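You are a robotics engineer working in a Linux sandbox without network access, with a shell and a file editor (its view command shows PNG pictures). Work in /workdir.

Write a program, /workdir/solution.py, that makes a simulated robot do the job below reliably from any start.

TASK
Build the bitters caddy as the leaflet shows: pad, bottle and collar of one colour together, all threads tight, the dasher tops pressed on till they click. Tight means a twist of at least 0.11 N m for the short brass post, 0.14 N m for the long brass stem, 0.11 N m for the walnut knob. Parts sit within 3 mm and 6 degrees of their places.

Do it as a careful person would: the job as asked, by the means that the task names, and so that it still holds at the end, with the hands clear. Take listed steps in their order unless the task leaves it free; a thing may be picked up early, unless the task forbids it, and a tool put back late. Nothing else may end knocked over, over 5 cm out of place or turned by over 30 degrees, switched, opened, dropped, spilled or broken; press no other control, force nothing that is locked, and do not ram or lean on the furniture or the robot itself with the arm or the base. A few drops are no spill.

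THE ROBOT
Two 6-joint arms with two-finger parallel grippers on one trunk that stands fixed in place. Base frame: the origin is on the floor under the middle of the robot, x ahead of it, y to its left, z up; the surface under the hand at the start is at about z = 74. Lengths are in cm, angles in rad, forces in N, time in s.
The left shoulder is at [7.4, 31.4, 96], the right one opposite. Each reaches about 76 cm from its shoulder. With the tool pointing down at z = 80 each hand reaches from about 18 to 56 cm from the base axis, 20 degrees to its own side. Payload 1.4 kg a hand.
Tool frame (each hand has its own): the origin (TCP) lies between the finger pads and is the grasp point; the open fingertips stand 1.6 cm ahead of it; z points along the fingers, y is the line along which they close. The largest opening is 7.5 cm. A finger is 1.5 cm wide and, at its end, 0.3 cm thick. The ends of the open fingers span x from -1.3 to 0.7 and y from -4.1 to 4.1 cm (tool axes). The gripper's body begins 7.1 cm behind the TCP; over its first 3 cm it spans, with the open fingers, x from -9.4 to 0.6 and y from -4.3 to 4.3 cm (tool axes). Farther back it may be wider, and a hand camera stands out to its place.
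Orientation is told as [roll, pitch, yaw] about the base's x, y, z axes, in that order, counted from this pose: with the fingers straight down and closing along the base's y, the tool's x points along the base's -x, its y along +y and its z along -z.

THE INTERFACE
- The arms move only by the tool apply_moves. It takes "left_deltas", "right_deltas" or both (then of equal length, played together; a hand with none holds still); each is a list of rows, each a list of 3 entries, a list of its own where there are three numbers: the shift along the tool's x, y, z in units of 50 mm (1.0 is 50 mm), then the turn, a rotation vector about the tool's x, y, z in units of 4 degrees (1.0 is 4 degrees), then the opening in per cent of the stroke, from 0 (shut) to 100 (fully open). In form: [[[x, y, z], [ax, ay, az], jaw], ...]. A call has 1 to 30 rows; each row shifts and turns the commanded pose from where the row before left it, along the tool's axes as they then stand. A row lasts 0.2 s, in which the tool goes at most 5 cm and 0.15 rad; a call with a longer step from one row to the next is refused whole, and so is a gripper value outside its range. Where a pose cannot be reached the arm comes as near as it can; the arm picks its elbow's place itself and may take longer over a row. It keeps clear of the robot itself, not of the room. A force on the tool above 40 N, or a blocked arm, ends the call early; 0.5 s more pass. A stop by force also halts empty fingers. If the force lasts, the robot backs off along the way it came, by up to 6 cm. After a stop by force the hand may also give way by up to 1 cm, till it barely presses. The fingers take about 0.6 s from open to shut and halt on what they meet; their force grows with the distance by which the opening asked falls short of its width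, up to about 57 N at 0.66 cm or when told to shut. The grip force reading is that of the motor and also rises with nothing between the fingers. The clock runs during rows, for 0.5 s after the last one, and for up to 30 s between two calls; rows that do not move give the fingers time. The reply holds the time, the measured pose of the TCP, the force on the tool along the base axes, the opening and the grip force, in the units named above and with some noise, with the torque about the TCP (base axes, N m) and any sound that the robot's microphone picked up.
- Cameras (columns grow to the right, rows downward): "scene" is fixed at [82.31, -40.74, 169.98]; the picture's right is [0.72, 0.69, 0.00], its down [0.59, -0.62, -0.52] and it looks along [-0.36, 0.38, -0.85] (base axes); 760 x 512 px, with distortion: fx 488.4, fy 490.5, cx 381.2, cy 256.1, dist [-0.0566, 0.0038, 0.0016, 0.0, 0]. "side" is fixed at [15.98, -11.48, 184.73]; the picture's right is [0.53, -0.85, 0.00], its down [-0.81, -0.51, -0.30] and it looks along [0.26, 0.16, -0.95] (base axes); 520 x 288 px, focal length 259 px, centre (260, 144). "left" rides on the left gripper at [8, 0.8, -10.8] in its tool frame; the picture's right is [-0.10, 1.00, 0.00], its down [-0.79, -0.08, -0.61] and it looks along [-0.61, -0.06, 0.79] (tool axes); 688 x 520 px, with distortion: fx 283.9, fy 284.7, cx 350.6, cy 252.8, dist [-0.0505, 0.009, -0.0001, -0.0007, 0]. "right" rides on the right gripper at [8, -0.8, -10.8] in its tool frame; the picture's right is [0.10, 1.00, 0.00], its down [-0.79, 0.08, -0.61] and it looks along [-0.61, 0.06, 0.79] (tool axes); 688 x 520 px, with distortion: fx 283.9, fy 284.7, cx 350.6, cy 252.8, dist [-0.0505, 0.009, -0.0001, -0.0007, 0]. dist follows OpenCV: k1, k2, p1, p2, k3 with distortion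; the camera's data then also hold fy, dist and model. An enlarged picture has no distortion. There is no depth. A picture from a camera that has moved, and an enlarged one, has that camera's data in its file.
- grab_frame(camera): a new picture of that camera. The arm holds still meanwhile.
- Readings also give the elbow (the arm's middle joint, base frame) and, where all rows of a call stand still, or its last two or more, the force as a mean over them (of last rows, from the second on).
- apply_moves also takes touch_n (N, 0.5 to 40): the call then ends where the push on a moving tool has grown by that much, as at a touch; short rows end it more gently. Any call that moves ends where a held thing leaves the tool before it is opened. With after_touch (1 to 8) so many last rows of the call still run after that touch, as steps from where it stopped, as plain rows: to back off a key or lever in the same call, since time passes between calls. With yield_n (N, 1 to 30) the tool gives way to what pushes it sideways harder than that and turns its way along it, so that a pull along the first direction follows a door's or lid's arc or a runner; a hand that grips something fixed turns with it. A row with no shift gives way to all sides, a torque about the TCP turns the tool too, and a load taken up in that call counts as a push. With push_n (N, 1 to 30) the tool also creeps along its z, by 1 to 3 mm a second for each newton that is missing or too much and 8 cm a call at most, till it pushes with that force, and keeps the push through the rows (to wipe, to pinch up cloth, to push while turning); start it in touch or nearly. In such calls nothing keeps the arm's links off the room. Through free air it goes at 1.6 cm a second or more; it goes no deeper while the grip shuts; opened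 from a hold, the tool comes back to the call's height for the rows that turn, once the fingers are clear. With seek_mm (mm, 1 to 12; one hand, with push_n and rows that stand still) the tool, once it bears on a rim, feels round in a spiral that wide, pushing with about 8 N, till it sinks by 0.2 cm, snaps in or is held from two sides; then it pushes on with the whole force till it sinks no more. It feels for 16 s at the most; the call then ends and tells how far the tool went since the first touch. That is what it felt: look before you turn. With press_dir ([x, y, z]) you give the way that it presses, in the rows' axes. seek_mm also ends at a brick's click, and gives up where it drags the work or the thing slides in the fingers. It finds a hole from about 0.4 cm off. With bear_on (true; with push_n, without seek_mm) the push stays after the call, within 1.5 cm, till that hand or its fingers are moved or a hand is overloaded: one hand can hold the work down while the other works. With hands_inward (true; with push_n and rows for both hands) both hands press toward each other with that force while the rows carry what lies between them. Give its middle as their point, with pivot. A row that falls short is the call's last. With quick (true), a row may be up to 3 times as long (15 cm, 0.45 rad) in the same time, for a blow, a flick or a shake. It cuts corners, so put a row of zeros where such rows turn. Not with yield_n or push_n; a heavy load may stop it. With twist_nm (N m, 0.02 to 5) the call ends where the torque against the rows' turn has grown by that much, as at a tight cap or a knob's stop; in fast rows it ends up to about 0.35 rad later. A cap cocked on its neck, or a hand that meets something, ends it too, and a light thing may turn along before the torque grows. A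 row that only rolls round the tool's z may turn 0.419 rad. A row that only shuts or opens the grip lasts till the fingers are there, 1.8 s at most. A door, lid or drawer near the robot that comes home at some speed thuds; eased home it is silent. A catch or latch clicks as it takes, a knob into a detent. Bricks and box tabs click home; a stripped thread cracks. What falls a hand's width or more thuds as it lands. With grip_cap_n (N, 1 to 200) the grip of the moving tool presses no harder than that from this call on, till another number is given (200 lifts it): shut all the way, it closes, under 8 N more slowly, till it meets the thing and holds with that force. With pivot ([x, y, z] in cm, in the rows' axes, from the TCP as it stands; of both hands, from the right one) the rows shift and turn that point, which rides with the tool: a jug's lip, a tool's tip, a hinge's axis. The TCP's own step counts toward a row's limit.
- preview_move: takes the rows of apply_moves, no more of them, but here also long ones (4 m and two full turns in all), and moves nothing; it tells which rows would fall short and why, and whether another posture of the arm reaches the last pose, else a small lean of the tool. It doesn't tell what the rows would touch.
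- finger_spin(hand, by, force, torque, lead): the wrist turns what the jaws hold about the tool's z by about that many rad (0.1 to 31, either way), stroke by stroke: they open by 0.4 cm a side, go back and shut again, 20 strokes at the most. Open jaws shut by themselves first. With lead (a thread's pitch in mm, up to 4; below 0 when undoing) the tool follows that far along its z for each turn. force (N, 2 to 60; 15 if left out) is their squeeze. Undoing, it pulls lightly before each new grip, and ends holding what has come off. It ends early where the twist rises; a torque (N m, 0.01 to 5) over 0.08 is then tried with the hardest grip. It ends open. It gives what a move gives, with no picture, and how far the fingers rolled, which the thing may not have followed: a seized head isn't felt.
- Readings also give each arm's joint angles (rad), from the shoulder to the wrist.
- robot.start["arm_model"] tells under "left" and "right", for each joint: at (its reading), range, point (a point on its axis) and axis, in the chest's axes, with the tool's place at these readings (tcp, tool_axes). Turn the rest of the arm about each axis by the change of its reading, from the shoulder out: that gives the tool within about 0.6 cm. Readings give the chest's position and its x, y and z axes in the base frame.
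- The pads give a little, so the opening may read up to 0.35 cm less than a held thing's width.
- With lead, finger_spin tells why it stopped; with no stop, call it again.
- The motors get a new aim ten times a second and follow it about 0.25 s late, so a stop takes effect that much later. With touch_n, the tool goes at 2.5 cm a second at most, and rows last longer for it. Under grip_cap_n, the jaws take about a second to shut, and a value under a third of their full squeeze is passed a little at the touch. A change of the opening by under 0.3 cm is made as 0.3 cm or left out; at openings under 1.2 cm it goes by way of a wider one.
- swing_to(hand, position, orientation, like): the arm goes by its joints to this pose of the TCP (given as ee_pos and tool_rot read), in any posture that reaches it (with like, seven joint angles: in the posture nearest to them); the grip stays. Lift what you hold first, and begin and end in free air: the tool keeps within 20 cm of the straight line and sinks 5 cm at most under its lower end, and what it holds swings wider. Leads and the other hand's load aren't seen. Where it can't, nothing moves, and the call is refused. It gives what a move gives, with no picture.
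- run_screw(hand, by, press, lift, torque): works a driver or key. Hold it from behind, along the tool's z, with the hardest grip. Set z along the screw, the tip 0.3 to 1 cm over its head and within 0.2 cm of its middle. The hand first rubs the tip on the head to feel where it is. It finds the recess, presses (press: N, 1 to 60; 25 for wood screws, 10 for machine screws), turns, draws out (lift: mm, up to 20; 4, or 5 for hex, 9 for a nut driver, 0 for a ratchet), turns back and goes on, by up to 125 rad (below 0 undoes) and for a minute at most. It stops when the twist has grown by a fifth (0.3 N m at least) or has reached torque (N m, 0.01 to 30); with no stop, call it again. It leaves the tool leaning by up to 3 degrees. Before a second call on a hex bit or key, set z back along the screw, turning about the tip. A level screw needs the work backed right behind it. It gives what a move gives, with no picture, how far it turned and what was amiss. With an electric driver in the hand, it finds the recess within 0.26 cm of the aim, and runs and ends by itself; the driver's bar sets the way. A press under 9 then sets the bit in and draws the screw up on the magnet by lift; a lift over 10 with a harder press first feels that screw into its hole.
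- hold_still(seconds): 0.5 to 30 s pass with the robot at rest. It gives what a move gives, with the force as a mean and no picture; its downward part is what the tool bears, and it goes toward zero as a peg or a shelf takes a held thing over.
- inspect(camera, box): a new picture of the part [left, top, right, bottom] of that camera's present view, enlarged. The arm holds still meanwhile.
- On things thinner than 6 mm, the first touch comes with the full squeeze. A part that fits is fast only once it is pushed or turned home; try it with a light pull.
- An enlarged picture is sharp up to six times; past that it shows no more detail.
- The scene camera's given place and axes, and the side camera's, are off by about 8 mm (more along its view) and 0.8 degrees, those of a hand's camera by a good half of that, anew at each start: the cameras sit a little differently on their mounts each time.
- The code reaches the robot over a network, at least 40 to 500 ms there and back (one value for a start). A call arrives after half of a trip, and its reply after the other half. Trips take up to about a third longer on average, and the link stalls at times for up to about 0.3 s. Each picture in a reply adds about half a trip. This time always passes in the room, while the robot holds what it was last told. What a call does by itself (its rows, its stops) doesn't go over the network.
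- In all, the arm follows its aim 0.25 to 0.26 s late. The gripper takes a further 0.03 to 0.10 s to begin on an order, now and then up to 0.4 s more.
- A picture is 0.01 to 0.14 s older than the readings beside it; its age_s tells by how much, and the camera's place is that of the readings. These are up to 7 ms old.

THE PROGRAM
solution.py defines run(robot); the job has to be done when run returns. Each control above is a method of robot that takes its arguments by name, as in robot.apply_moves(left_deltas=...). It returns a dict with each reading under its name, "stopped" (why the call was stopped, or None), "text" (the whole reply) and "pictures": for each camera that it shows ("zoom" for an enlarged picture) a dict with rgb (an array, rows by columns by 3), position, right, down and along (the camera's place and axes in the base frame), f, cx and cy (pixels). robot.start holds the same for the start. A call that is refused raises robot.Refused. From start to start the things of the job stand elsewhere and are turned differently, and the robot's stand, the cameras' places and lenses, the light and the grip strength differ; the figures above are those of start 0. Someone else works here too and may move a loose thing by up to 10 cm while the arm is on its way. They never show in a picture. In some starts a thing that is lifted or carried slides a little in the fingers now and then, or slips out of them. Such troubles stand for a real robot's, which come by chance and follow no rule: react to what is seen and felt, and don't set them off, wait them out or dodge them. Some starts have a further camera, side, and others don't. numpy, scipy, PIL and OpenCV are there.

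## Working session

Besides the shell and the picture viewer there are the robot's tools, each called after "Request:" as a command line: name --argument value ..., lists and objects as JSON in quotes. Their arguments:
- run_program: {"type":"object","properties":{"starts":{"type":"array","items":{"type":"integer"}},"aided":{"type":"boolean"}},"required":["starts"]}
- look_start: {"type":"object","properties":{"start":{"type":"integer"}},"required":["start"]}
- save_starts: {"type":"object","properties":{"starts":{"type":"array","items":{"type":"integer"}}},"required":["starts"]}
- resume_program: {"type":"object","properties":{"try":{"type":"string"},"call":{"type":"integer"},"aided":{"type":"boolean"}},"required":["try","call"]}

Start 0 reads:
time: 0.0
left_ee_pos: [22.59, 50.59, 96.05]
left_tool_rot: [0.014, 0.002, 0.002]
left_contact_force: [0.3, -0.3, -0.7]
left_moment: [0.01, 0.02, 0.05]
left_grip_width: 7.51
left_grasp_force: 0.1
left_joint angles: [-0.77, 0.079, 0.0, 1.822, 1.232, 1.581, -0.768]
left_elbow: [8.9, 32.81, 122.28]
right_ee_pos: [31.89, -9.09, 96.29]
right_tool_rot: [-0.003, 0.007, 0.005]
right_contact_force: [-0.2, -0.3, -0.4]
right_moment: [-0.01, -0.02, 0.03]
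right_grip_width: 7.51
right_grasp_force: 0.1
right_joint angles: [0.604, 0.38, 0.0, 1.44, 1.33, 1.569, 0.599]
right_elbow: [15.71, -23.31, 120.5]
chest position: [0.01, -0.0, 96.0]
chest axes: [[1.0, -0.0004, 0.0], [0.0004, 1.0, 0.0], [0.0, 0.0, 1.0]]
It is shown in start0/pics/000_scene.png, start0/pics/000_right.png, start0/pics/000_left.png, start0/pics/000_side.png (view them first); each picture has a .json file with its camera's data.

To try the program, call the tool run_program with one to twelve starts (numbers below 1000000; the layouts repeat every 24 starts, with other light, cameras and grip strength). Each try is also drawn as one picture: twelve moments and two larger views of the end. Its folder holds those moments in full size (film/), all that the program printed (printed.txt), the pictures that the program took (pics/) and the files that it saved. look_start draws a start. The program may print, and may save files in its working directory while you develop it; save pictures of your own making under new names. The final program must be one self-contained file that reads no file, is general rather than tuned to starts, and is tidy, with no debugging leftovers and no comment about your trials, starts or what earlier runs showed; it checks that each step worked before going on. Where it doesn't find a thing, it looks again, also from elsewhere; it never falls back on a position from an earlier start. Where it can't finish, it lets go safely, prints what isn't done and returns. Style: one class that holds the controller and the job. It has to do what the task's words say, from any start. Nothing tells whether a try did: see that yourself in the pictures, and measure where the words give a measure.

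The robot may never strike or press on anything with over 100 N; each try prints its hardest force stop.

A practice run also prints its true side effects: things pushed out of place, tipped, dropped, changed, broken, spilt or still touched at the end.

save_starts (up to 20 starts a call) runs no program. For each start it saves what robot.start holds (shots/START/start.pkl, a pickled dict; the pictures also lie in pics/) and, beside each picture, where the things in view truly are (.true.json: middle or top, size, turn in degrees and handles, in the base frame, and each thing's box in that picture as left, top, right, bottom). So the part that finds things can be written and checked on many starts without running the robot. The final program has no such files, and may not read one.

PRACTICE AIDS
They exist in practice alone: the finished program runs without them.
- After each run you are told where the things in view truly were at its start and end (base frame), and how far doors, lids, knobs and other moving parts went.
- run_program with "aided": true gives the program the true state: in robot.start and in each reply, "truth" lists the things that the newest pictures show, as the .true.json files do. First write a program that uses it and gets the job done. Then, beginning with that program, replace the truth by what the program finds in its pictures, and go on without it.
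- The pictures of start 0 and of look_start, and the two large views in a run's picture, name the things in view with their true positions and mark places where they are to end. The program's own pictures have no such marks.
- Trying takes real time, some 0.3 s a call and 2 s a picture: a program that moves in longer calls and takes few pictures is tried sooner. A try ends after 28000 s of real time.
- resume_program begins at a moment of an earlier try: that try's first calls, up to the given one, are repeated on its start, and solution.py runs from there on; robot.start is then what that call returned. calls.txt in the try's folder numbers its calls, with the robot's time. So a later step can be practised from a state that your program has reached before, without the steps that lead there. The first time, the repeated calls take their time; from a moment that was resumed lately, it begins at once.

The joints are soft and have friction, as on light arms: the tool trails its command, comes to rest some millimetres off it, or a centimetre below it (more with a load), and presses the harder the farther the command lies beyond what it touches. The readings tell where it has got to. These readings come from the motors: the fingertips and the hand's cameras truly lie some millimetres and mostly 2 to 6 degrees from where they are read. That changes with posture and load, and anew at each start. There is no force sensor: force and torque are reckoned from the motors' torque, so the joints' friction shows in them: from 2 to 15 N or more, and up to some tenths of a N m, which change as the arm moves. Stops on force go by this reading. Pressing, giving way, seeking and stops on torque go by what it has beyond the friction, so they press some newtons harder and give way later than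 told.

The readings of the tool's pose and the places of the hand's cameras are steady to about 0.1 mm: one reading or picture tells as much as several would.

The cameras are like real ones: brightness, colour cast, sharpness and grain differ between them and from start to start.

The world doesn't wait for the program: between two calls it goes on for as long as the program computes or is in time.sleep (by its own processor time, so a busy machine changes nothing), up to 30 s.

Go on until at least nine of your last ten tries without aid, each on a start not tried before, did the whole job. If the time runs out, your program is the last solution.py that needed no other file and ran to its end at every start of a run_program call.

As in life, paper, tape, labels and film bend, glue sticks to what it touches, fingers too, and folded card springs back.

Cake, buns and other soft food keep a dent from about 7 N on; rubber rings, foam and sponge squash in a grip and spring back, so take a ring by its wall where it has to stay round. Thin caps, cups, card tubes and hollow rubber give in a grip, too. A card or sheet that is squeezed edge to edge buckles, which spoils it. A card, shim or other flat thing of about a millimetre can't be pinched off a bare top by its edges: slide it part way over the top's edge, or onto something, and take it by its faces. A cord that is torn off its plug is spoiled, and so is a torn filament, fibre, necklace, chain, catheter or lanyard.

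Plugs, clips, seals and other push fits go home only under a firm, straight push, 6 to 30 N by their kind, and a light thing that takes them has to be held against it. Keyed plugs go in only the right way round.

```bash
cd /workdir; ls -laR . | head -60; cat start0/pics/*.json; nproc; free -g; python3 -c "import cv2, numpy, scipy; print(cv2.__version__, numpy.__version__, scipy.__version__)"; python3 --version; pip list 2>/dev/null
```

```text
.:
total 16
drwxr-xr-x  4 agent agent 4096 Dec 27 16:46 .
drwxr-xr-x 22 root  root  4096 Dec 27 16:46 ..
drwxr-xr-x  2 agent agent 4096 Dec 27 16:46 pics
drwxr-xr-x  3 agent agent 4096 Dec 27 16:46 start0

./pics:
total 8
drwxr-xr-x 2 agent agent 4096 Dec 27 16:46 .
drwxr-xr-x 4 agent agent 4096 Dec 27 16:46 ..

./start0:
total 12
drwxr-xr-x 3 agent agent 4096 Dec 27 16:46 .
drwxr-xr-x 4 agent agent 4096 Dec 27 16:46 ..
drwxr-xr-x 2 agent agent 4096 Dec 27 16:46 pics

./start0/pics:
total 1732
drwxr-xr-x 2 agent agent   4096 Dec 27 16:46 .
drwxr-xr-x 3 agent agent   4096 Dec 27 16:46 ..
-rw-r--r-- 1 agent agent    276 Jan  1  1970 000_left.json
-rw-r--r-- 1 agent agent 449994 Jan  1  1970 000_left.png
-rw-r--r-- 1 agent agent    274 Jan  1  1970 000_right.json
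-rw-r--r-- 1 agent agent 554483 Jan  1  1970 000_right.png
-rw-r--r-- 1 agent agent    270 Jan  1  1970 000_scene.json
-rw-r--r-- 1 agent agent 499706 Jan  1  1970 000_scene.png
-rw-r--r-- 1 agent agent    196 Jan  1  1970 000_side.json
-rw-r--r-- 1 agent agent 239968 Jan  1  1970 000_side.png
{"position": [14.62, 51.21, 106.86], "right": [0.0965, 0.9952, 0.0152], "down": [0.7886, -0.0858, 0.6089], "along": [0.6073, -0.0468, -0.7931], "f": 283.9, "cx": 350.6, "cy": 252.8, "fy": 284.7, "dist": [-0.0505, 0.009, -0.0001, -0.0007, 0], "model": "radial", "age_s": 0.034}{"position": [23.99, -9.84, 107.1], "right": [-0.1025, 0.9947, -0.002], "down": [0.7921, 0.0829, 0.6047], "along": [0.6017, 0.0604, -0.7964], "f": 283.9, "cx": 350.6, "cy": 252.8, "fy": 284.7, "dist": [-0.0505, 0.009, -0.0001, -0.0007, 0], "model": "radial", "age_s": 0.017}{"position": [82.31, -40.74, 169.98], "right": [0.7227, 0.6911, 0.0], "down": [0.5887, -0.6157, -0.5237], "along": [-0.362, 0.3785, -0.8519], "f": 488.4, "cx": 381.2, "cy": 256.1, "fy": 490.5, "dist": [-0.0566, 0.0038, 0.0016, 0.0, 0], "model": "radial", "age_s": 0.061}{"position": [15.98, -11.48, 184.73], "right": [0.5339, -0.8456, 0.0], "down": [-0.8058, -0.5088, -0.3031], "along": [0.2563, 0.1618, -0.953], "f": 258.8, "cx": 260.0, "cy": 144.0, "age_s": 0.074}2
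               total        used        free      shared  buff/cache   available
Mem:               3           0           3           0           0           3
Swap:              0           0           0
4.12.0 2.3.5 1.16.1
Python 3.13.15
```

View /workdir/start0/pics/000_scene.png

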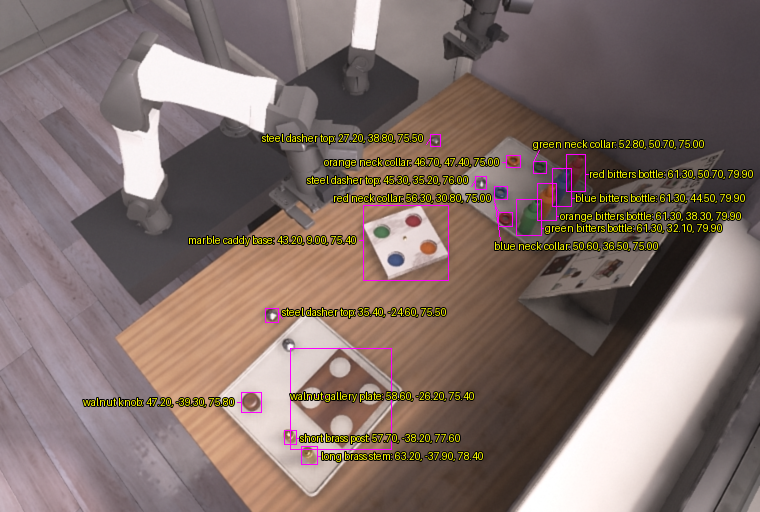

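View /workdir/start0/pics/000_right.png

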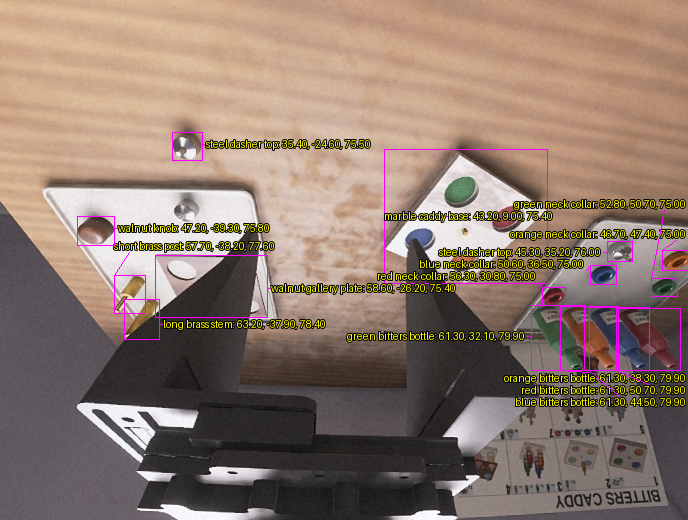

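View /workdir/start0/pics/000_left.png

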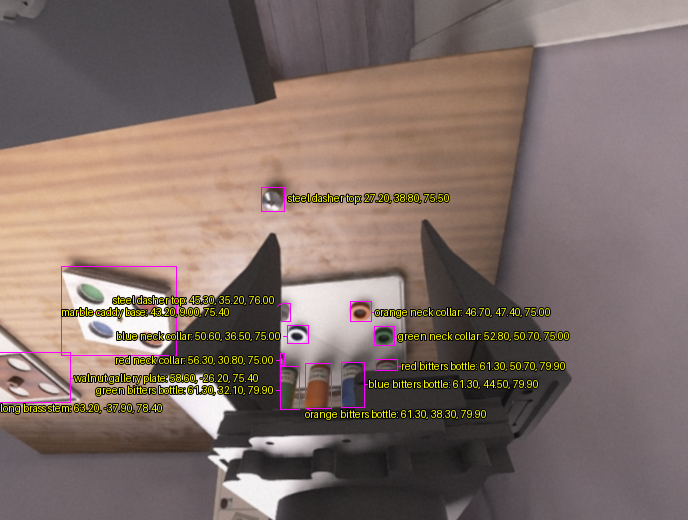

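View /workdir/start0/pics/000_side.png

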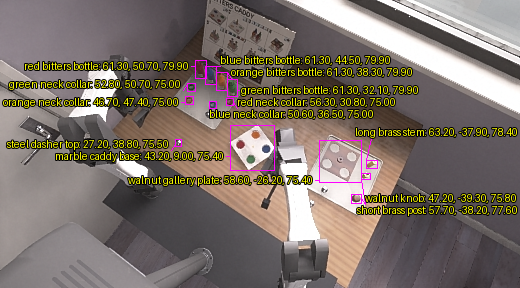

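Request:
save_starts --starts '[0,1,2,3,4,5,6,7,8,9,10,11]'

```text
shots/0: start.pkl, pics/000_scene.true.json, pics/000_right.true.json, pics/000_left.true.json, pics/000_side.true.json
shots/1: start.pkl, pics/000_scene.true.json, pics/000_right.true.json, pics/000_left.true.json, pics/000_side.true.json
shots/2: start.pkl, pics/000_scene.true.json, pics/000_right.true.json, pics/000_left.true.json, pics/000_side.true.json
shots/3: start.pkl, pics/000_scene.true.json, pics/000_right.true.json, pics/000_left.true.json, pics/000_side.true.json
shots/4: start.pkl, pics/000_scene.true.json, pics/000_right.true.json, pics/000_left.true.json, pics/000_side.true.json
shots/5: start.pkl, pics/000_scene.true.json, pics/000_right.true.json, pics/000_left.true.json, pics/000_side.true.json
shots/6: start.pkl, pics/000_scene.true.json, pics/000_right.true.json, pics/000_left.true.json, pics/000_side.true.json
shots/7: start.pkl, pics/000_scene.true.json, pics/000_right.true.json, pics/000_left.true.json, pics/000_side.true.json
shots/8: start.pkl, pics/000_scene.true.json, pics/000_right.true.json, pics/000_left.true.json, pics/000_side.true.json
shots/9: start.pkl, pics/000_scene.true.json, pics/000_right.true.json, pics/000_left.true.json, pics/000_side.true.json
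shots/10: start.pkl, pics/000_scene.true.json, pics/000_right.true.json, pics/000_left.true.json, pics/000_side.true.json
shots/11: start.pkl, pics/000_scene.true.json, pics/000_right.true.json, pics/000_left.true.json, pics/000_side.true.json
```

```bash
cd /workdir; ls -R shots | head -40; cat shots/0/pics/*scene*.true.json; ls pics
```

```text
shots:
0
1
10
11
2
3
4
5
6
7
8
9

shots/0:
pics
start.pkl

shots/0/pics:
000_left.json
000_left.png
000_left.true.json
000_right.json
000_right.png
000_right.true.json
000_scene.json
000_scene.png
000_scene.true.json
000_side.json
000_side.png
000_side.true.json

shots/1:
pics
start.pkl

shots/1/pics:
000_left.json
000_left.png
000_left.true.json
{"time_s": 0.0, "things": [{"name": "marble caddy base", "centre": [43.2, 9.0, 75.4], "size": [15.0, 15.0, 2.8], "yaw": 157.0, "tilt": 0, "foot_top_z": [74.0, 76.8], "box": [363, 205, 448, 280]}, {"name": "walnut gallery plate", "centre": [58.6, -26.2, 75.4], "size": [14.0, 14.0, 1.8], "yaw": -87.0, "tilt": 0, "foot_top_z": [74.5, 76.3], "box": [290, 348, 391, 449]}, {"name": "orange bitters bottle", "centre": [61.3, 38.3, 79.9], "size": [4.0, 4.0, 10.8], "yaw": -90.0, "tilt": 0, "foot_top_z": [74.5, 85.3], "box": [537, 183, 556, 220]}, {"name": "orange neck collar", "centre": [46.7, 47.4, 75.0], "size": [3.3, 3.3, 1.1], "yaw": -41.0, "tilt": 0, "foot_top_z": [74.5, 75.6], "box": [506, 155, 520, 167]}, {"name": "red bitters bottle", "centre": [61.3, 50.7, 79.9], "size": [4.0, 4.0, 10.8], "yaw": -90.0, "tilt": 0, "foot_top_z": [74.5, 85.3], "box": [566, 154, 585, 191]}, {"name": "red neck collar", "centre": [56.3, 30.8, 75.0], "size": [3.3, 3.3, 1.1], "yaw": 93.0, "tilt": 0, "foot_top_z": [74.5, 75.6], "box": [498, 212, 512, 226]}, {"name": "green bitters bottle", "centre": [61.3, 32.1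, 79.9], "size": [4.0, 4.0, 10.8], "yaw": -90.0, "tilt": 0, "foot_top_z": [74.5, 85.3], "box": [516, 199, 541, 235]}, {"name": "green neck collar", "centre": [52.8, 50.7, 75.0], "size": [3.3, 3.3, 1.1], "yaw": -90.0, "tilt": 0, "foot_top_z": [74.5, 75.6], "box": [533, 161, 546, 173]}, {"name": "blue bitters bottle", "centre": [61.3, 44.5, 79.9], "size": [4.0, 4.0, 10.8], "yaw": -90.0, "tilt": 0, "foot_top_z": [74.5, 85.3], "box": [552, 168, 571, 206]}, {"name": "blue neck collar", "centre": [50.6, 36.5, 75.0], "size": [3.3, 3.3, 1.1], "yaw": 147.0, "tilt": 0, "foot_top_z": [74.5, 75.6], "box": [494, 186, 507, 199]}, {"name": "short brass post", "centre": [57.7, -38.2, 77.6], "size": [1.9, 1.9, 6.2], "yaw": -87.0, "tilt": 0, "foot_top_z": [74.5, 80.7], "box": [284, 430, 296, 444]}, {"name": "long brass stem", "centre": [63.2, -37.9, 78.4], "size": [1.9, 1.9, 7.8], "yaw": -87.0, "tilt": 0, "foot_top_z": [74.5, 82.3], "box": [301, 446, 317, 464]}, {"name": "walnut knob", "centre": [47.2, -39.3, 75.8], "size": [3.2, 3.2, 2.6], "yaw": -87.0, "tilt": 0, "foot_top_z": [74.5, 77.1], "box": [241, 392, 261, 412]}, {"name": "steel dasher top", "centre": [27.2, 38.8, 75.5], "size": [2.5, 2.5, 3.0], "yaw": 37.0, "tilt": 0, "foot_top_z": [74.0, 77.0], "box": [430, 134, 440, 146]}, {"name": "steel dasher top", "centre": [45.3, 35.2, 76.0], "size": [2.5, 2.5, 3.0], "yaw": -90.0, "tilt": 0, "foot_top_z": [74.5, 77.5], "box": [475, 176, 486, 189]}, {"name": "steel dasher top", "centre": [35.4, -24.6, 75.5], "size": [2.5, 2.5, 3.0], "yaw": 101.0, "tilt": 0, "foot_top_z": [74.0, 77.0], "box": [265, 308, 278, 322]}]}
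```

```bash
cd /workdir; python3 -c "
import pickle,json,glob
s=pickle.load(open('shots/0/start.pkl','rb'))
for k,v in s.items():
    if k=='pictures':
        for c,p in v.items(): print(c,{a:(b.shape if a=='rgb' else b) for a,b in p.items()})
    else: print(k,':',v)
for i in range(12):
    s=pickle.load(open(f'shots/{i}/start.pkl','rb'))
    print(i, list(s['pictures']), s['left_ee_pos'], s['right_ee_pos'], s['pictures']['scene']['position'])
    seen=set()
    for f in glob.glob(f'shots/{i}/pics/*.true.json'):
        for t in json.load(open(f))['things']:
            k=(t['name'],tuple(t['centre']))
            if k not in seen:
                seen.add(k)
                print('   ',t['name'],t['centre'],t['size'],t['yaw'],t['tilt'],t['foot_top_z'], {a:b for a,b in t.items() if a not in ('name','centre','size','yaw','tilt','foot_top_z','box')})
" | cut -c1-1500 | head -150
```

```text
stopped : None
text : time: 0.0
left_ee_pos: [22.59, 50.59, 96.05]
left_tool_rot: [0.014, 0.002, 0.002]
left_contact_force: [0.3, -0.3, -0.7]
left_moment: [0.01, 0.02, 0.05]
left_grip_width: 7.51
left_grasp_force: 0.1
left_joint angles: [-0.77, 0.079, 0.0, 1.822, 1.232, 1.581, -0.768]
left_elbow: [8.9, 32.81, 122.28]
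right_ee_pos: [31.89, -9.09, 96.29]
right_tool_rot: [-0.003, 0.007, 0.005]
right_contact_force: [-0.2, -0.3, -0.4]
right_moment: [-0.01, -0.02, 0.03]
right_grip_width: 7.51
right_grasp_force: 0.1
right_joint angles: [0.604, 0.38, 0.0, 1.44, 1.33, 1.569, 0.599]
right_elbow: [15.71, -23.31, 120.5]
chest position: [0.01, -0.0, 96.0]
chest axes: [[1.0, -0.0004, 0.0], [0.0004, 1.0, 0.0], [0.0, 0.0, 1.0]]
time : 0.0
left_ee_pos : [22.59, 50.59, 96.05]
left_tool_rot : [0.014, 0.002, 0.002]
left_contact_force : [0.3, -0.3, -0.7]
left_moment : [0.01, 0.02, 0.05]
left_grip_width : 7.51
left_grasp_force : 0.1
left_joint angles : [-0.77, 0.079, 0.0, 1.822, 1.232, 1.581, -0.768]
left_elbow : [8.9, 32.81, 122.28]
right_ee_pos : [31.89, -9.09, 96.29]
right_tool_rot : [-0.003, 0.007, 0.005]
right_contact_force : [-0.2, -0.3, -0.4]
right_moment : [-0.01, -0.02, 0.03]
right_grip_width : 7.51
right_grasp_force : 0.1
right_joint angles : [0.604, 0.38, 0.0, 1.44, 1.33, 1.569, 0.599]
right_elbow : [15.71, -23.31, 120.5]
chest position : [0.01, -0.0, 96.0]
chest axes : [[1.0, -0.0004, 0.0], [0.0004, 1.0, 0.0], [0.0, 0.0, 1.0]]
scene {'position': array([ 82.31, -40.74, 169.98]), 'right': array([0.7227, 0.6911, 0.    ]), 'down': array([ 0.5887, -0.6157, -0.5237]), 'along': array([-0.362 ,  0.3785, -0.8519]), 'f': 488.4, 'cx': 381.2, 'cy': 256.1, 'fy': 490.5, 'dist': array([-0.0566,  0.0038,  0.0016,  0.    ,  0.    ]), 'model': 'radial', 'age_s': 0.061, 'rgb': (512, 760, 3)}
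right {'position': array([ 23.99,  -9.84, 107.1 ]), 'right': array([-0.1025,  0.9947, -0.002 ]), 'down': array([0.7921, 0.0829, 0.6047]), 'along': array([ 0.6017,  0.0604, -0.7964]), 'f': 283.9, 'cx': 350.6, 'cy': 252.8, 'fy': 284.7, 'dist': array([-0.0505,  0.009 , -0.0001, -0.0007,  0.    ]), 'model': 'radial', 'age_s': 0.017, 'rgb': (520, 688, 3)}
left {'position': array([ 14.62,  51.21, 106.86]), 'right': array([0.0965, 0.9952, 0.0152]), 'down': array([ 0.7886, -0.0858,  0.6089]), 'along': array([ 0.6073, -0.0468, -0.7931]), 'f': 283.9, 'cx': 350.6, 'cy': 252.8, 'fy': 284.7, 'dist': array([-0.0505,  0.009 , -0.0001, -0.0007,  0.    ]), 'model': 'radial', 'age_s': 0.034, 'rgb': (520, 688, 3)}
side {'position': array([ 15.98, -11.48, 184.73]), 'right': array([ 0.5339, -0.8456,  0.    ]), 'down': array([-0.8058, -0.5088, -0.3031]), 'along': array([ 0.2563,  0.1618, -0.953 ]), 'f': 258.8, 'cx': 260.0, 'cy': 144.0, 'age_s': 0.074, 'rgb': (288, 520, 3)}
arm_model : {'left': {'at': [-0.77004, 0.07819, 0.0, 1.8216, 1.23255, 1.58214, -0.76847], 'range': [[-2.58309, 3.01942], [-1.53589, 2.05949], [0.0, 0.0], [0.03491, 3.05433], [-1.53589, 1.53589], [0.03491, 3.10669], [-2.05949, 2.05949]], 'point': [[6.0, 30.0, -4.09], [7.44, 31.39, 0.0], [7.44, 31.39, 0.0], [8.92, 32.83, 26.32], [26.96, 50.31, 24.08], [29.84, 53.11, 16.72], [27.0, 50.42, 13.15]], 'axis': [[0.0, 0.0, -1.0], [-0.6961, 0.7179, 0.0], [0.0, 0.0, 0.0], [-0.6961, 0.7179, 0.0], [-0.6961, 0.7179, 0.0], [0.7179, 0.6961, 0.0093], [0.0012, -0.0146, 0.9999]], 'slides': [False, False, False, False, False, False, False], 'tcp': [22.58, 50.6, 0.06], 'tool_axes': [[-1.0, -0.0015, 0.0012], [-0.0015, 0.9999, 0.0146], [-0.0012, 0.0146, -0.9999]]}, 'right': {'at': [0.60423, 0.37996, 0.0, 1.44042, 1.32977, 1.5694, 0.59865], 'range':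 [[-2.58309, 3.01942], [-1.53589, 2.05949], [0.0, 0.0], [0.03491, 3.05433], [-1.53589, 1.53589], [0.03491, 3.10669], [-2.05949, 2.05949]], 'point': [[6.0, -30.0, -4.09], [7.64, -28.86, 0.0], [7.64, -28.86, 0.0], [15.7, -23.3, 24.52], [36.46, -8.97, 24.28], [39.66, -6.76, 16.85], [36.38, -9.02, 13.35]], 'axis': [[0.0, 0.0, 1.0], [-0.5681, 0.823, 0.0], [0.0, 0.0, 0.0], [-0.5681, 0.823, 0.0], [-0.5681, 0.823, 0.0], [-0.823, -0.5681, 0.0085], [-0.0078, -0.0037, -1.0]], 'slides': [False, False, False, False, False, False, False], 'tcp': [31.88, -9.09, 0.29], 'tool_axes': [[-1.0, -0.0055, 0.0078], [-0.0056, 1.0, -0.0037], [-0.0078, -0.0037, -1.0]]}}
0 ['scene', 'right', 'left', 'side'] [22.59, 50.59, 96.05] [31.89, -9.09, 96.29] [ 82.31 -40.74 169.98]
    marble caddy base [43.2, 9.0, 75.4] [15.0, 15.0, 2.8] 157.0 0 [74.0, 76.8] {}
    walnut gallery plate [58.6, -26.2, 75.4] [14.0, 14.0, 1.8] -87.0 0 [74.5, 76.3] {}
    orange bitters bottle [61.3, 38.3, 79.9] [4.0, 4.0, 10.8] -90.0 0 [74.5, 85.3] {}
    orange neck collar [46.7, 47.4, 75.0] [3.3, 3.3, 1.1] -41.0 0 [74.5, 75.6] {}
    red bitters bottle [61.3, 50.7, 79.9] [4.0, 4.0, 10.8] -90.0 0 [74.5, 85.3] {}
    red neck collar [56.3, 30.8, 75.0] [3.3, 3.3, 1.1] 93.0 0 [74.5, 75.6] {}
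    green bitters bottle [61.3, 32.1, 79.9] [4.0, 4.0, 10.8] -90.0 0 [74.5, 85.3] {}
    green neck collar [52.8, 50.7, 75.0] [3.3, 3.3, 1.1] -90.0 0 [74.5, 75.6] {}
    blue bitters bottle [61.3, 44.5, 79.9] [4.0, 4.0, 10.8] -90.0 0 [74.5, 85.3] {}
    blue neck collar [50.6, 36.5, 75.0] [3.3, 3.3, 1.1] 147.0 0 [74.5, 75.6] {}
    short brass post [57.7, -38.2, 77.6] [1.9, 1.9, 6.2] -87.0 0 [74.5, 80.7] {}
    long brass stem [63.2, -37.9, 78.4] [1.9, 1.9, 7.8] -87.0 0 [74.5, 82.3] {}
    walnut knob [47.2, -39.3, 75.8] [3.2, 3.2, 2.6] -87.0 0 [74.5, 77.1] {}
    steel dasher top [27.2, 38.8, 75.5] [2.5, 2.5, 3.0] 37.0 0 [74.0, 77.0] {}
    steel dasher top [45.3, 35.2, 76.0] [2.5, 2.5, 3.0] -90.0 0 [74.5, 77.5] {}
    steel dasher top [35.4, -24.6, 75.5] [2.5, 2.5, 3.0] 101.0 0 [74.0, 77.0] {}
1 ['scene', 'right', 'left', 'side'] [23.38, 49.84, 96.06] [26.78, -6.92, 99.74] [  2.66   0.65 148.14]
    marble caddy base [45.0, 6.4, 75.4] [15.0, 15.0, 2.8] -133.0 0 [74.0, 76.8] {}
    walnut gallery plate [58.3, -26.1, 75.4] [14.0, 14.0, 1.8] -90.0 0 [74.5, 76.3] {}
    orange bitters bottle [61.3, 37.9, 79.9] [4.0, 4.0, 10.8] -92.0 0 [74.5, 85.3] {}
    orange neck collar [52.9, 44.3, 75.0] [3.3, 3.3, 1.1] -92.0 0 [74.5, 75.6] {}
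    red bitters bottle [61.6, 50.3, 79.9] [4.0, 4.0, 10.8] -92.0 0 [74.5, 85.3] {}
    red neck collar [50.2, 31.2, 75.0] [3.3, 3.3, 1.1] -80.0 0 [74.5, 75.6] {}
    green bitters bottle [61.1, 31.7, 79.9] [4.0, 4.0, 10.8] -92.0 0 [74.5, 85.3] {}
    green neck collar [53.1, 50.5, 75.0] [3.3, 3.3, 1.1] -92.0 0 [74.5, 75.6] {}
    blue bitters bottle [61.4, 44.1, 79.9] [4.0, 4.0, 10.8] -92.0 0 [74.5, 85.3] {}
    blue neck collar [52.8, 38.1, 75.0] [3.3, 3.3, 1.1] -92.0 0 [74.5, 75.6] {}
    short brass post [51.0, -39.1, 75.4] [1.9, 1.9, 6.2] -102.0 90 [74.5, 76.4] {}
    long brass stem [62.3, -38.1, 78.4] [1.9, 1.9, 7.8] -90.0 0 [74.5, 82.3] {}
    walnut knob [46.3, -38.6, 75.8] [3.2, 3.2, 2.6] -90.0 0 [74.5, 77.1] {}
    steel dasher top [45.4, 44.5, 76.0] [2.5, 2.5, 3.0] -92.0 0 [74.5, 77.5] {}
    steel dasher top [45.2, 35.2, 76.0] [2.5, 2.5, 3.0] -92.0 0 [74.5, 77.5] {}
    steel dasher top [45.3, -29.4, 76.0] [2.5, 2.5, 3.0] 112.0 0 [74.5, 77.5] {}
2 ['scene', 'right', 'left', 'side'] [25.4, 59.07, 96.44] [27.03, -4.64, 96.2] [ 19.49 -37.92 170.21]
    marble caddy base [52.8, 13.8, 75.4] [15.0, 15.0, 2.8] 173.0 0 [74.0, 76.8] {}
    walnut gallery plate [60.2, -21.1, 75.4] [14.0, 14.0, 1.8] -92.0 0 [74.5, 76.3] {}
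    orange bitters bottle [61.3, 43.1, 79.9] [4.0, 4.0, 10.8] -91.0 0 [74.5, 85.3] {}
    orange neck collar [50.0, 49.4, 75.0] [3.3, 3.3, 1.1] 107.0 0 [74.5, 75.6] {}
    red bitters bottle [61.5, 55.5, 79.9] [4.0, 4.0, 10.8] -91.0 0 [74.5, 85.3] {}
    red neck collar [52.6, 37.1, 75.0] [3.3, 3.3, 1.1] -91.0 0 [74.5, 75.6] {}
    green bitters bottle [61.1, 36.9, 79.9] [4.0, 4.0, 10.8] -91.0 0 [74.5, 85.3] {}
    green neck collar [53.0, 55.7, 75.0] [3.3, 3.3, 1.1] -91.0 0 [74.5, 75.6] {}
    blue bitters bottle [61.4, 49.3, 79.9] [4.0, 4.0, 10.8] -91.0 0 [74.5, 85.3] {}
    blue neck collar [52.8, 43.3, 75.0] [3.3, 3.3, 1.1] -91.0 0 [74.5, 75.6] {}
    short brass post [58.3, -33.0, 77.6] [1.9, 1.9, 6.2] -92.0 0 [74.5, 80.7] {}
    long brass stem [63.8, -33.2, 78.4] [1.9, 1.9, 7.8] -92.0 0 [74.5, 82.3] {}
    walnut knob [47.8, -33.2, 75.8] [3.2, 3.2, 2.6] -92.0 0 [74.5, 77.1] {}
    steel dasher top [45.0, 54.2, 76.0] [2.5, 2.5, 3.0] 132.0 0 [74.5, 77.5] {}
    steel dasher top [45.2, 40.3, 76.0] [2.5, 2.5, 3.0] -91.0 0 [74.5, 77.5] {}
    steel dasher top [35.4, -21.2, 75.5] [2.5, 2.5, 3.0] 173.0 0 [74.0, 77.0] {}
3 ['scene', 'right', 'left', 'side'] [24.59, 48.85, 96.08] [27.96, -44.02, 96.07] [ 86.4  -58.25 162.  ]
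    marble caddy base [52.1, 3.4, 75.4] [15.0, 15.0, 2.8] 119.0 0 [74.0, 76.8] {}
    walnut gallery plate [58.6, -30.4, 75.4] [14.0, 14.0, 1.8] -90.0 0 [74.5, 76.3] {}
    orange bitters bottle [61.3, 33.3, 79.9] [4.0, 4.0, 10.8] -90.0 0 [74.5, 85.3] {}
    orange neck collar [52.8, 39.5, 75.0] [3.3, 3.3, 1.1] -90.0 0 [74.5, 75.6] {}
    red bitters bottle [61.3, 45.7, 79.9] [4.0, 4.0, 10.8] -90.0 0 [74.5, 85.3] {}
    red neck collar [55.8, 25.8, 75.0] [3.3, 3.3, 1.1] -118.0 0 [74.5, 75.6] {}
    green bitters bottle [61.3, 27.1, 79.9] [4.0, 4.0, 10.8] -90.0 0 [74.5, 85.3] {}
    green neck collar [52.8, 45.7, 75.0] [3.3, 3.3, 1.1] -90.0 0 [74.5, 75.6] {}
    blue bitters bottle [61.3, 39.5, 79.9] [4.0, 4.0, 10.8] -90.0 0 [74.5, 85.3] {}
    blue neck collar [50.7, 32.3, 75.0] [3.3, 3.3, 1.1] -166.0 0 [74.5, 75.6] {}
    short brass post [52.8, -42.3, 75.4] [1.9, 1.9, 6.2] 56.0 90 [74.5, 76.4] {}
    long brass stem [62.6, -42.4, 78.4] [1.9, 1.9, 7.8] -90.0 0 [74.5, 82.3] {}
    walnut knob [46.6, -42.9, 75.8] [3.2, 3.2, 2.6] -90.0 0 [74.5, 77.1] {}
    steel dasher top [46.3, 44.8, 76.0] [2.5, 2.5, 3.0] -50.0 0 [74.5, 77.5] {}
    steel dasher top [45.3, 30.2, 76.0] [2.5, 2.5, 3.0] -90.0 0 [74.5, 77.5] {}
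    steel dasher top [45.8, -24.2, 76.0] [2.5, 2.5, 3.0] -116.0 0 [74.5, 77.5] {}
4 ['scene', 'right', 'left', 'side'] [26.83, 58.12, 96.45] [27.33, -2.48, 96.2] [ 83.29 -81.24 186.04]
    marble caddy base [51.1, 9.6, 75.4] [15.0, 15.0, 2.8] -35.0 0 [74.0, 76.8] {}
    walnut gallery plate [59.2, -22.7, 75.4] [14.0, 14.0, 1.8] -87.0 0 [74.5, 76.3] {}
    orange bitters bottle [61.3, 43.3, 79.9] [4.0, 4.0, 10.8] -90.0 0 [74.5, 85.3] {}
    orange neck collar [52.8, 49.5, 75.0] [3.3, 3.3, 1.1] -90.0 0 [74.5, 75.6] {}
    red bitters bottle [61.3, 55.7, 79.9] [4.0, 4.0, 10.8] -90.0 0 [74.5, 85.3] {}
    red neck collar [52.8, 37.1, 75.0] [3.3, 3.3, 1.1] -90.0 0 [74.5, 75.6] {}
    green bitters bottle [61.3, 37.1, 79.9] [4.0, 4.0, 10.8] -90.0 0 [74.5, 85.3] {}
    green neck collar [52.8, 55.7, 75.0] [3.3, 3.3, 1.1] -90.0 0 [74.5, 75.6] {}
    blue bitters bottle [61.3, 49.5, 79.9] [4.0, 4.0, 10.8] -90.0 0 [74.5, 85.3] {}
    blue neck collar [54.3, 42.0, 75.0] [3.3, 3.3, 1.1] 1.0 0 [74.5, 75.6] {}
    short brass post [58.4, -34.7, 77.6] [1.9, 1.9, 6.2] -87.0 0 [74.5, 80.7] {}
    long brass stem [63.9, -34.4, 78.4] [1.9, 1.9, 7.8] -87.0 0 [74.5, 82.3] {}
    walnut knob [48.0, -35.9, 75.8] [3.2, 3.2, 2.6] -87.0 0 [74.5, 77.1] {}
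    steel dasher top [45.3, 49.5, 76.0] [2.5, 2.5, 3.0] -90.0 0 [74.5, 77.5] {}
    steel dasher top [45.3, 40.2, 76.0] [2.5, 2.5, 3.0] -90.0 0 [74.5, 77.5] {}
    steel dasher top [34.4, -26.9, 75.5] [2.5, 2.5, 3.0] 122.0 0 [74.0, 77.0] {}
5 ['scene', 'right', 'left', 'side'] [23.63, 49.84, 96.07] [26.86, -5.43, 96.23] [ -4.77 -66.03 194.44]
    marble caddy base [50.8, 4.0, 75.4] [15.0, 15.0, 2.8] 24.0 0 [74.0, 76.8] {}
    walnut gallery plate [59.7, -26.9, 75.4] [14.0, 14.0, 1.8] -82.0 0 [74.5, 76.3] {}
    orange bitters bottle [60.9, 37.3, 79.9] [4.0, 4.0, 10.8] -180.0 0 [74.5, 85.3] {}
    orange neck collar [52.8, 44.5, 75.0] [3.3, 3.3, 1.1] -90.0 0 [74.5, 75.6] {}
    red bitters bottle [61.3, 50.7, 79.9] [4.0, 4.0, 10.8] -90.0 0 [74.5, 85.3] {}
    red neck collar [52.8, 32.1, 75.0] [3.3, 3.3, 1.1] -90.0 0 [74.5, 75.6] {}
    green bitters bottle [61.3, 32.1, 79.9] [4.0, 4.0, 10.8] -90.0 0 [74.5, 85.3] {}
    green neck collar [52.8, 50.7, 75.0] [3.3, 3.3, 1.1] -90.0 0 [74.5, 75.6] {}
    blue bitters bottle [61.3, 44.5, 79.9] [4.0, 4.0, 10.8] -90.0 0 [74.5, 85.3] {}
    blue neck collar [50.3, 38.3, 75.0] [3.3, 3.3, 1.1] -27.0 0 [74.5, 75.6] {}
    short brass post [59.8, -39.0, 77.6] [1.9, 1.9, 6.2] -82.0 0 [74.5, 80.7] {}
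    long brass stem [65.3, -38.3, 78.4] [1.9, 1.9, 7.8] -82.0 0 [74.5, 82.3] {}
    walnut knob [49.5, -40.9, 75.8] [3.2, 3.2, 2.6] -82.0 0 [74.5, 77.1] {}
    steel dasher top [45.3, 44.5, 76.0] [2.5, 2.5, 3.0] -90.0 0 [74.5, 77.5] {}
    steel dasher top [45.3, 35.2, 76.0] [2.5, 2.5, 3.0] -90.0 0 [74.5, 77.5] {}
    steel dasher top [42.9, -23.0, 76.0] [2.5, 2.5, 3.0] 137.0 0 [74.5, 77.5] {}
6 ['scene', 'right', 'left', 'side'] [22.04, 51.02, 100.11] [27.21, -3.19, 98.26] [  5.01 -61.27 201.58]
    marble caddy base [50.7, 13.5, 75.4] [15.0, 15.0, 2.8] -80.0 0 [74.0, 76.8] {}
    walnut gallery plate [58.3, -26.1, 75.4] [14.0, 14.0, 1.8] -90.0 0 [74.5, 76.3] {}
    orange bitters bottle [61.3, 38.3, 79.9] [4.0, 4.0, 10.8] -90.0 0 [74.5, 85.3] {}
```

```bash
cd /workdir; mkdir -p tmp; python3 -c "
from PIL import Image
ims=[Image.open(f'shots/{i}/pics/000_scene.png') for i in range(12)]
for k in range(2):
    W=Image.new('RGB',(760*2,512*3))
    for j in range(6): W.paste(ims[k*6+j],((j%2)*760,(j//2)*512))
    W.save(f'tmp/scenes{k}.png')
"
```

```text
(no output)
```

View /workdir/tmp/scenes0.png

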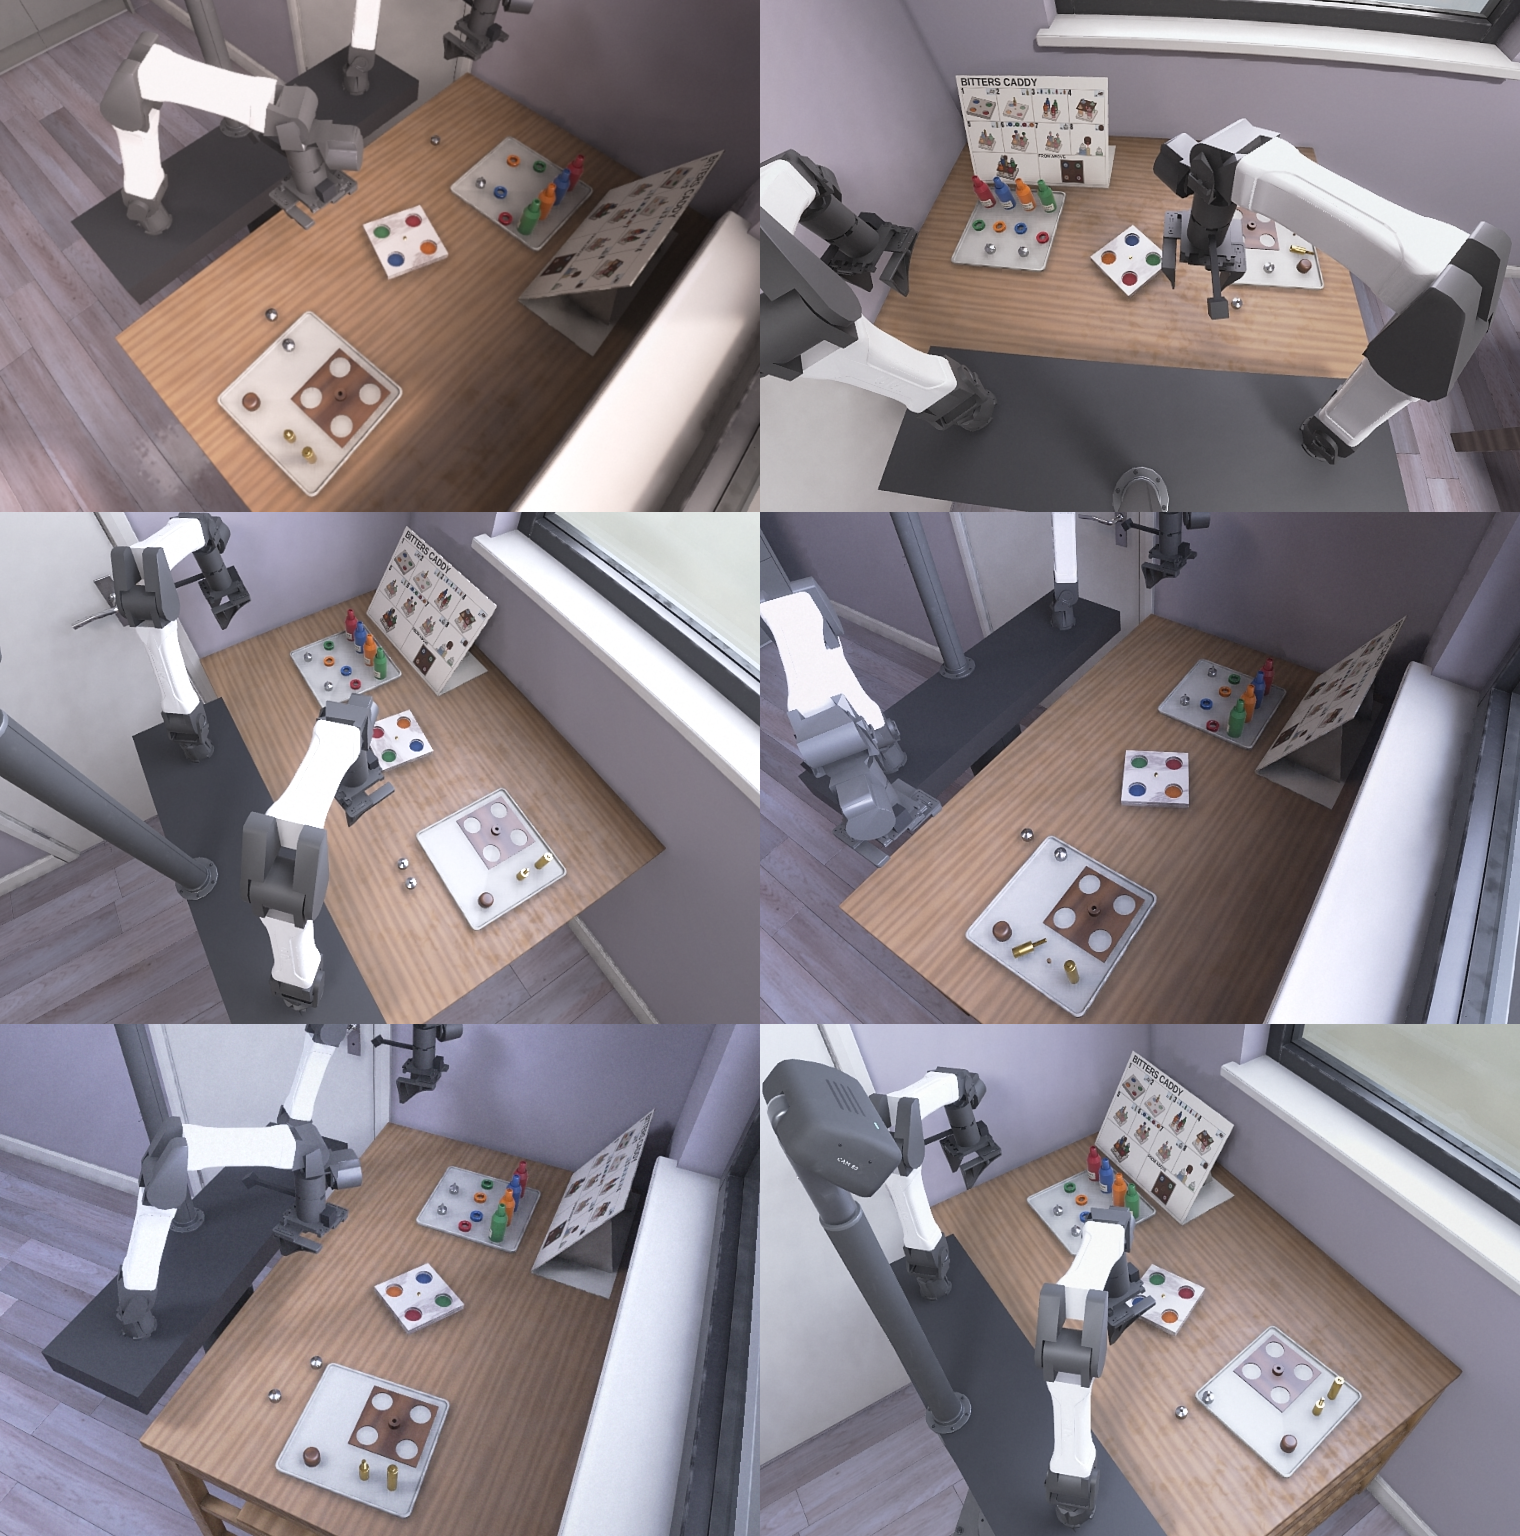

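View /workdir/tmp/scenes1.png

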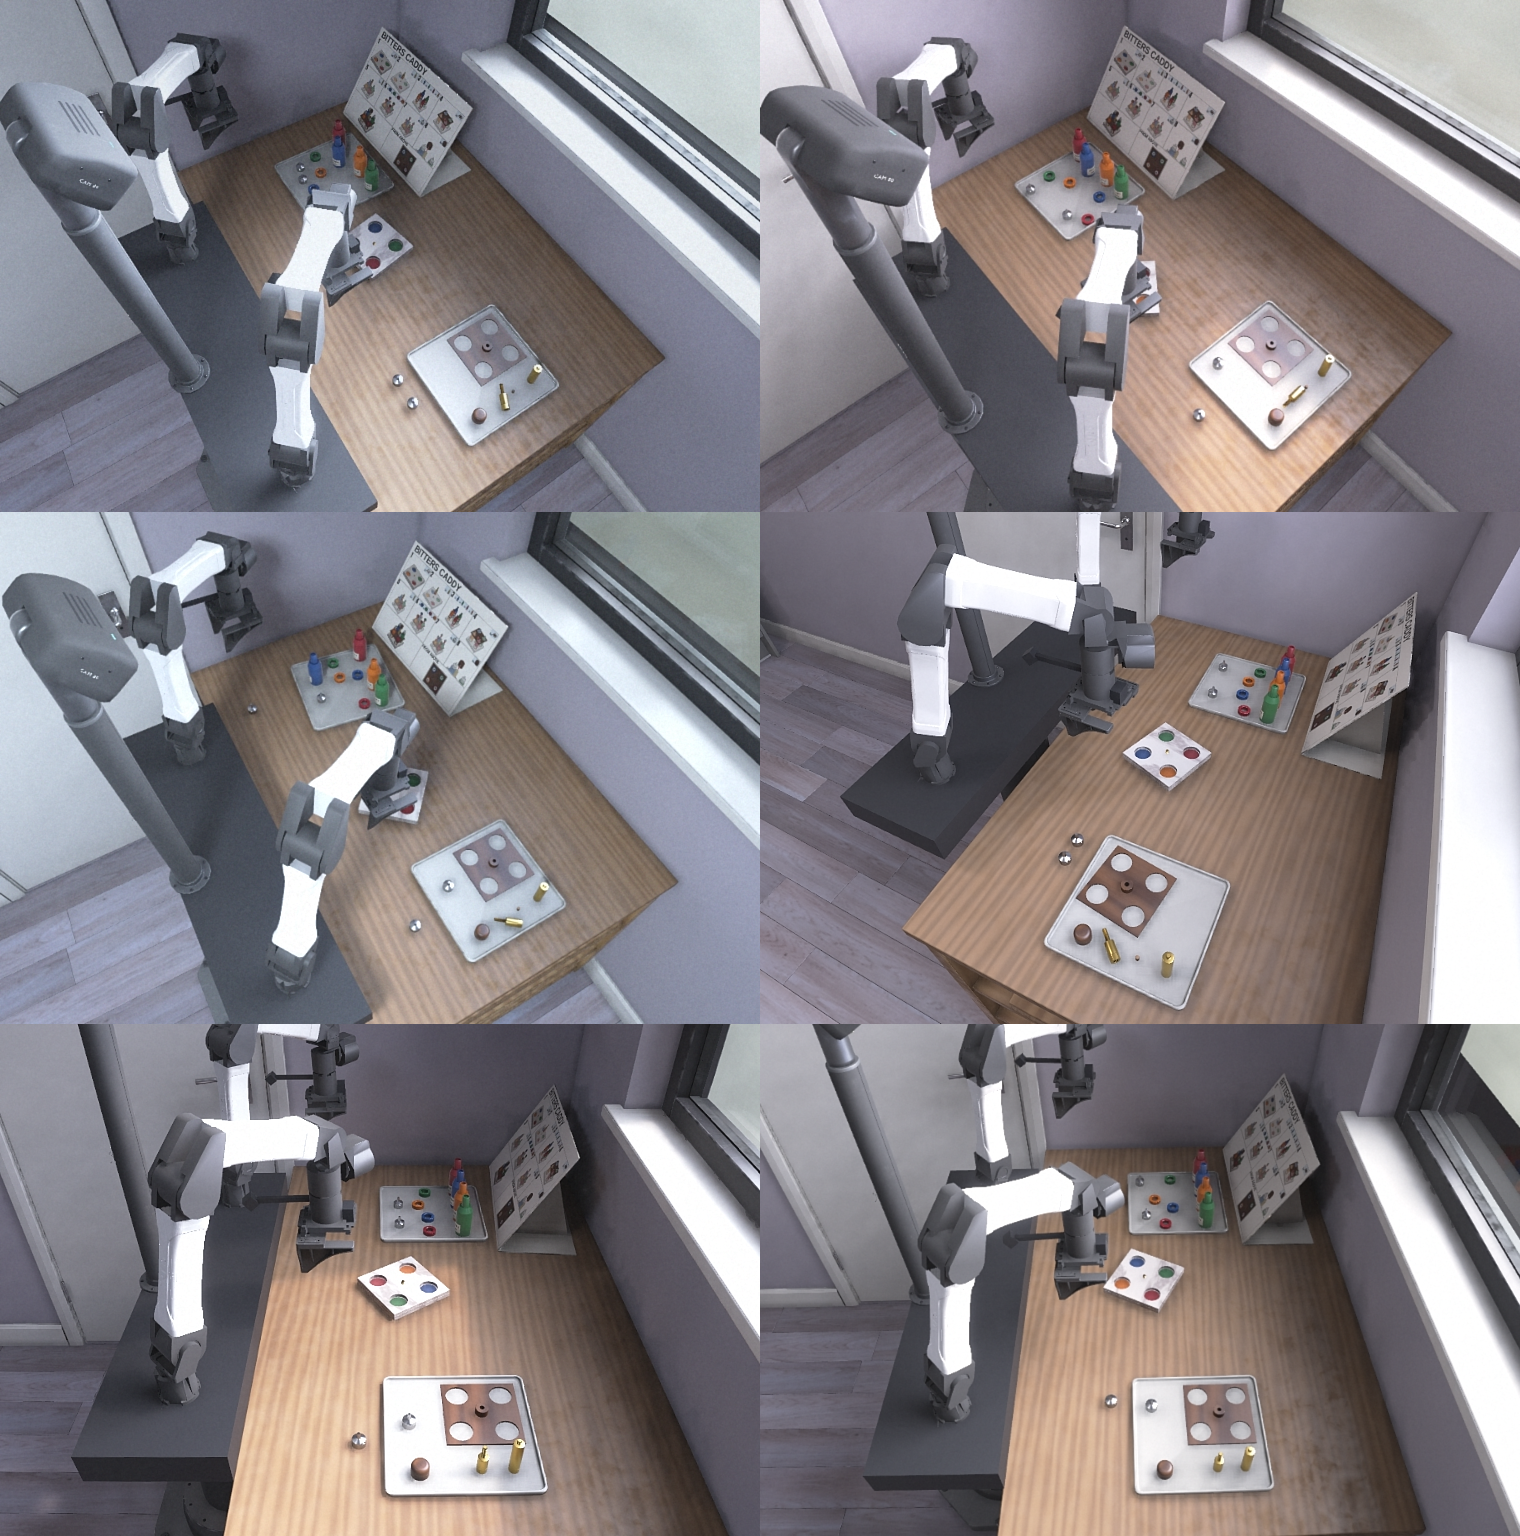

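Request:
save_starts --starts '[12,13,14,15,16,17,18,19,20,21,22,23]'

```text
shots/12: start.pkl, pics/000_scene.true.json, pics/000_right.true.json, pics/000_left.true.json, pics/000_side.true.json
shots/13: start.pkl, pics/000_scene.true.json, pics/000_right.true.json, pics/000_left.true.json, pics/000_side.true.json
shots/14: start.pkl, pics/000_scene.true.json, pics/000_right.true.json, pics/000_left.true.json, pics/000_side.true.json
shots/15: start.pkl, pics/000_scene.true.json, pics/000_right.true.json, pics/000_left.true.json, pics/000_side.true.json
shots/16: start.pkl, pics/000_scene.true.json, pics/000_right.true.json, pics/000_left.true.json, pics/000_side.true.json
shots/17: start.pkl, pics/000_scene.true.json, pics/000_right.true.json, pics/000_left.true.json, pics/000_side.true.json
shots/18: start.pkl, pics/000_scene.true.json, pics/000_right.true.json, pics/000_left.true.json, pics/000_side.true.json
shots/19: start.pkl, pics/000_scene.true.json, pics/000_right.true.json, pics/000_left.true.json, pics/000_side.true.json
shots/20: start.pkl, pics/000_scene.true.json, pics/000_right.true.json, pics/000_left.true.json, pics/000_side.true.json
shots/21: start.pkl, pics/000_scene.true.json, pics/000_right.true.json, pics/000_left.true.json, pics/000_side.true.json
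shots/22: start.pkl, pics/000_scene.true.json, pics/000_right.true.json, pics/000_left.true.json, pics/000_side.true.json
shots/23: start.pkl, pics/000_scene.true.json, pics/000_right.true.json, pics/000_left.true.json, pics/000_side.true.json
```

```bash
cd /workdir; cat > solution.py <<'EOF'
def run(robot):
    for box in ([190,65,360,195],[195,85,275,145],[270,85,355,145],[195,115,275,190],[270,115,355,190],[180,160,320,280],[320,215,420,305],[470,200,580,300]):
        r = robot.inspect(camera="scene", box=box)
        print({k:(v.shape if k=='rgb' else v) for k,v in r['pictures']['zoom'].items()})
        print(r['text'])
    print(r.keys())
EOF
```

```text
(no output)
```

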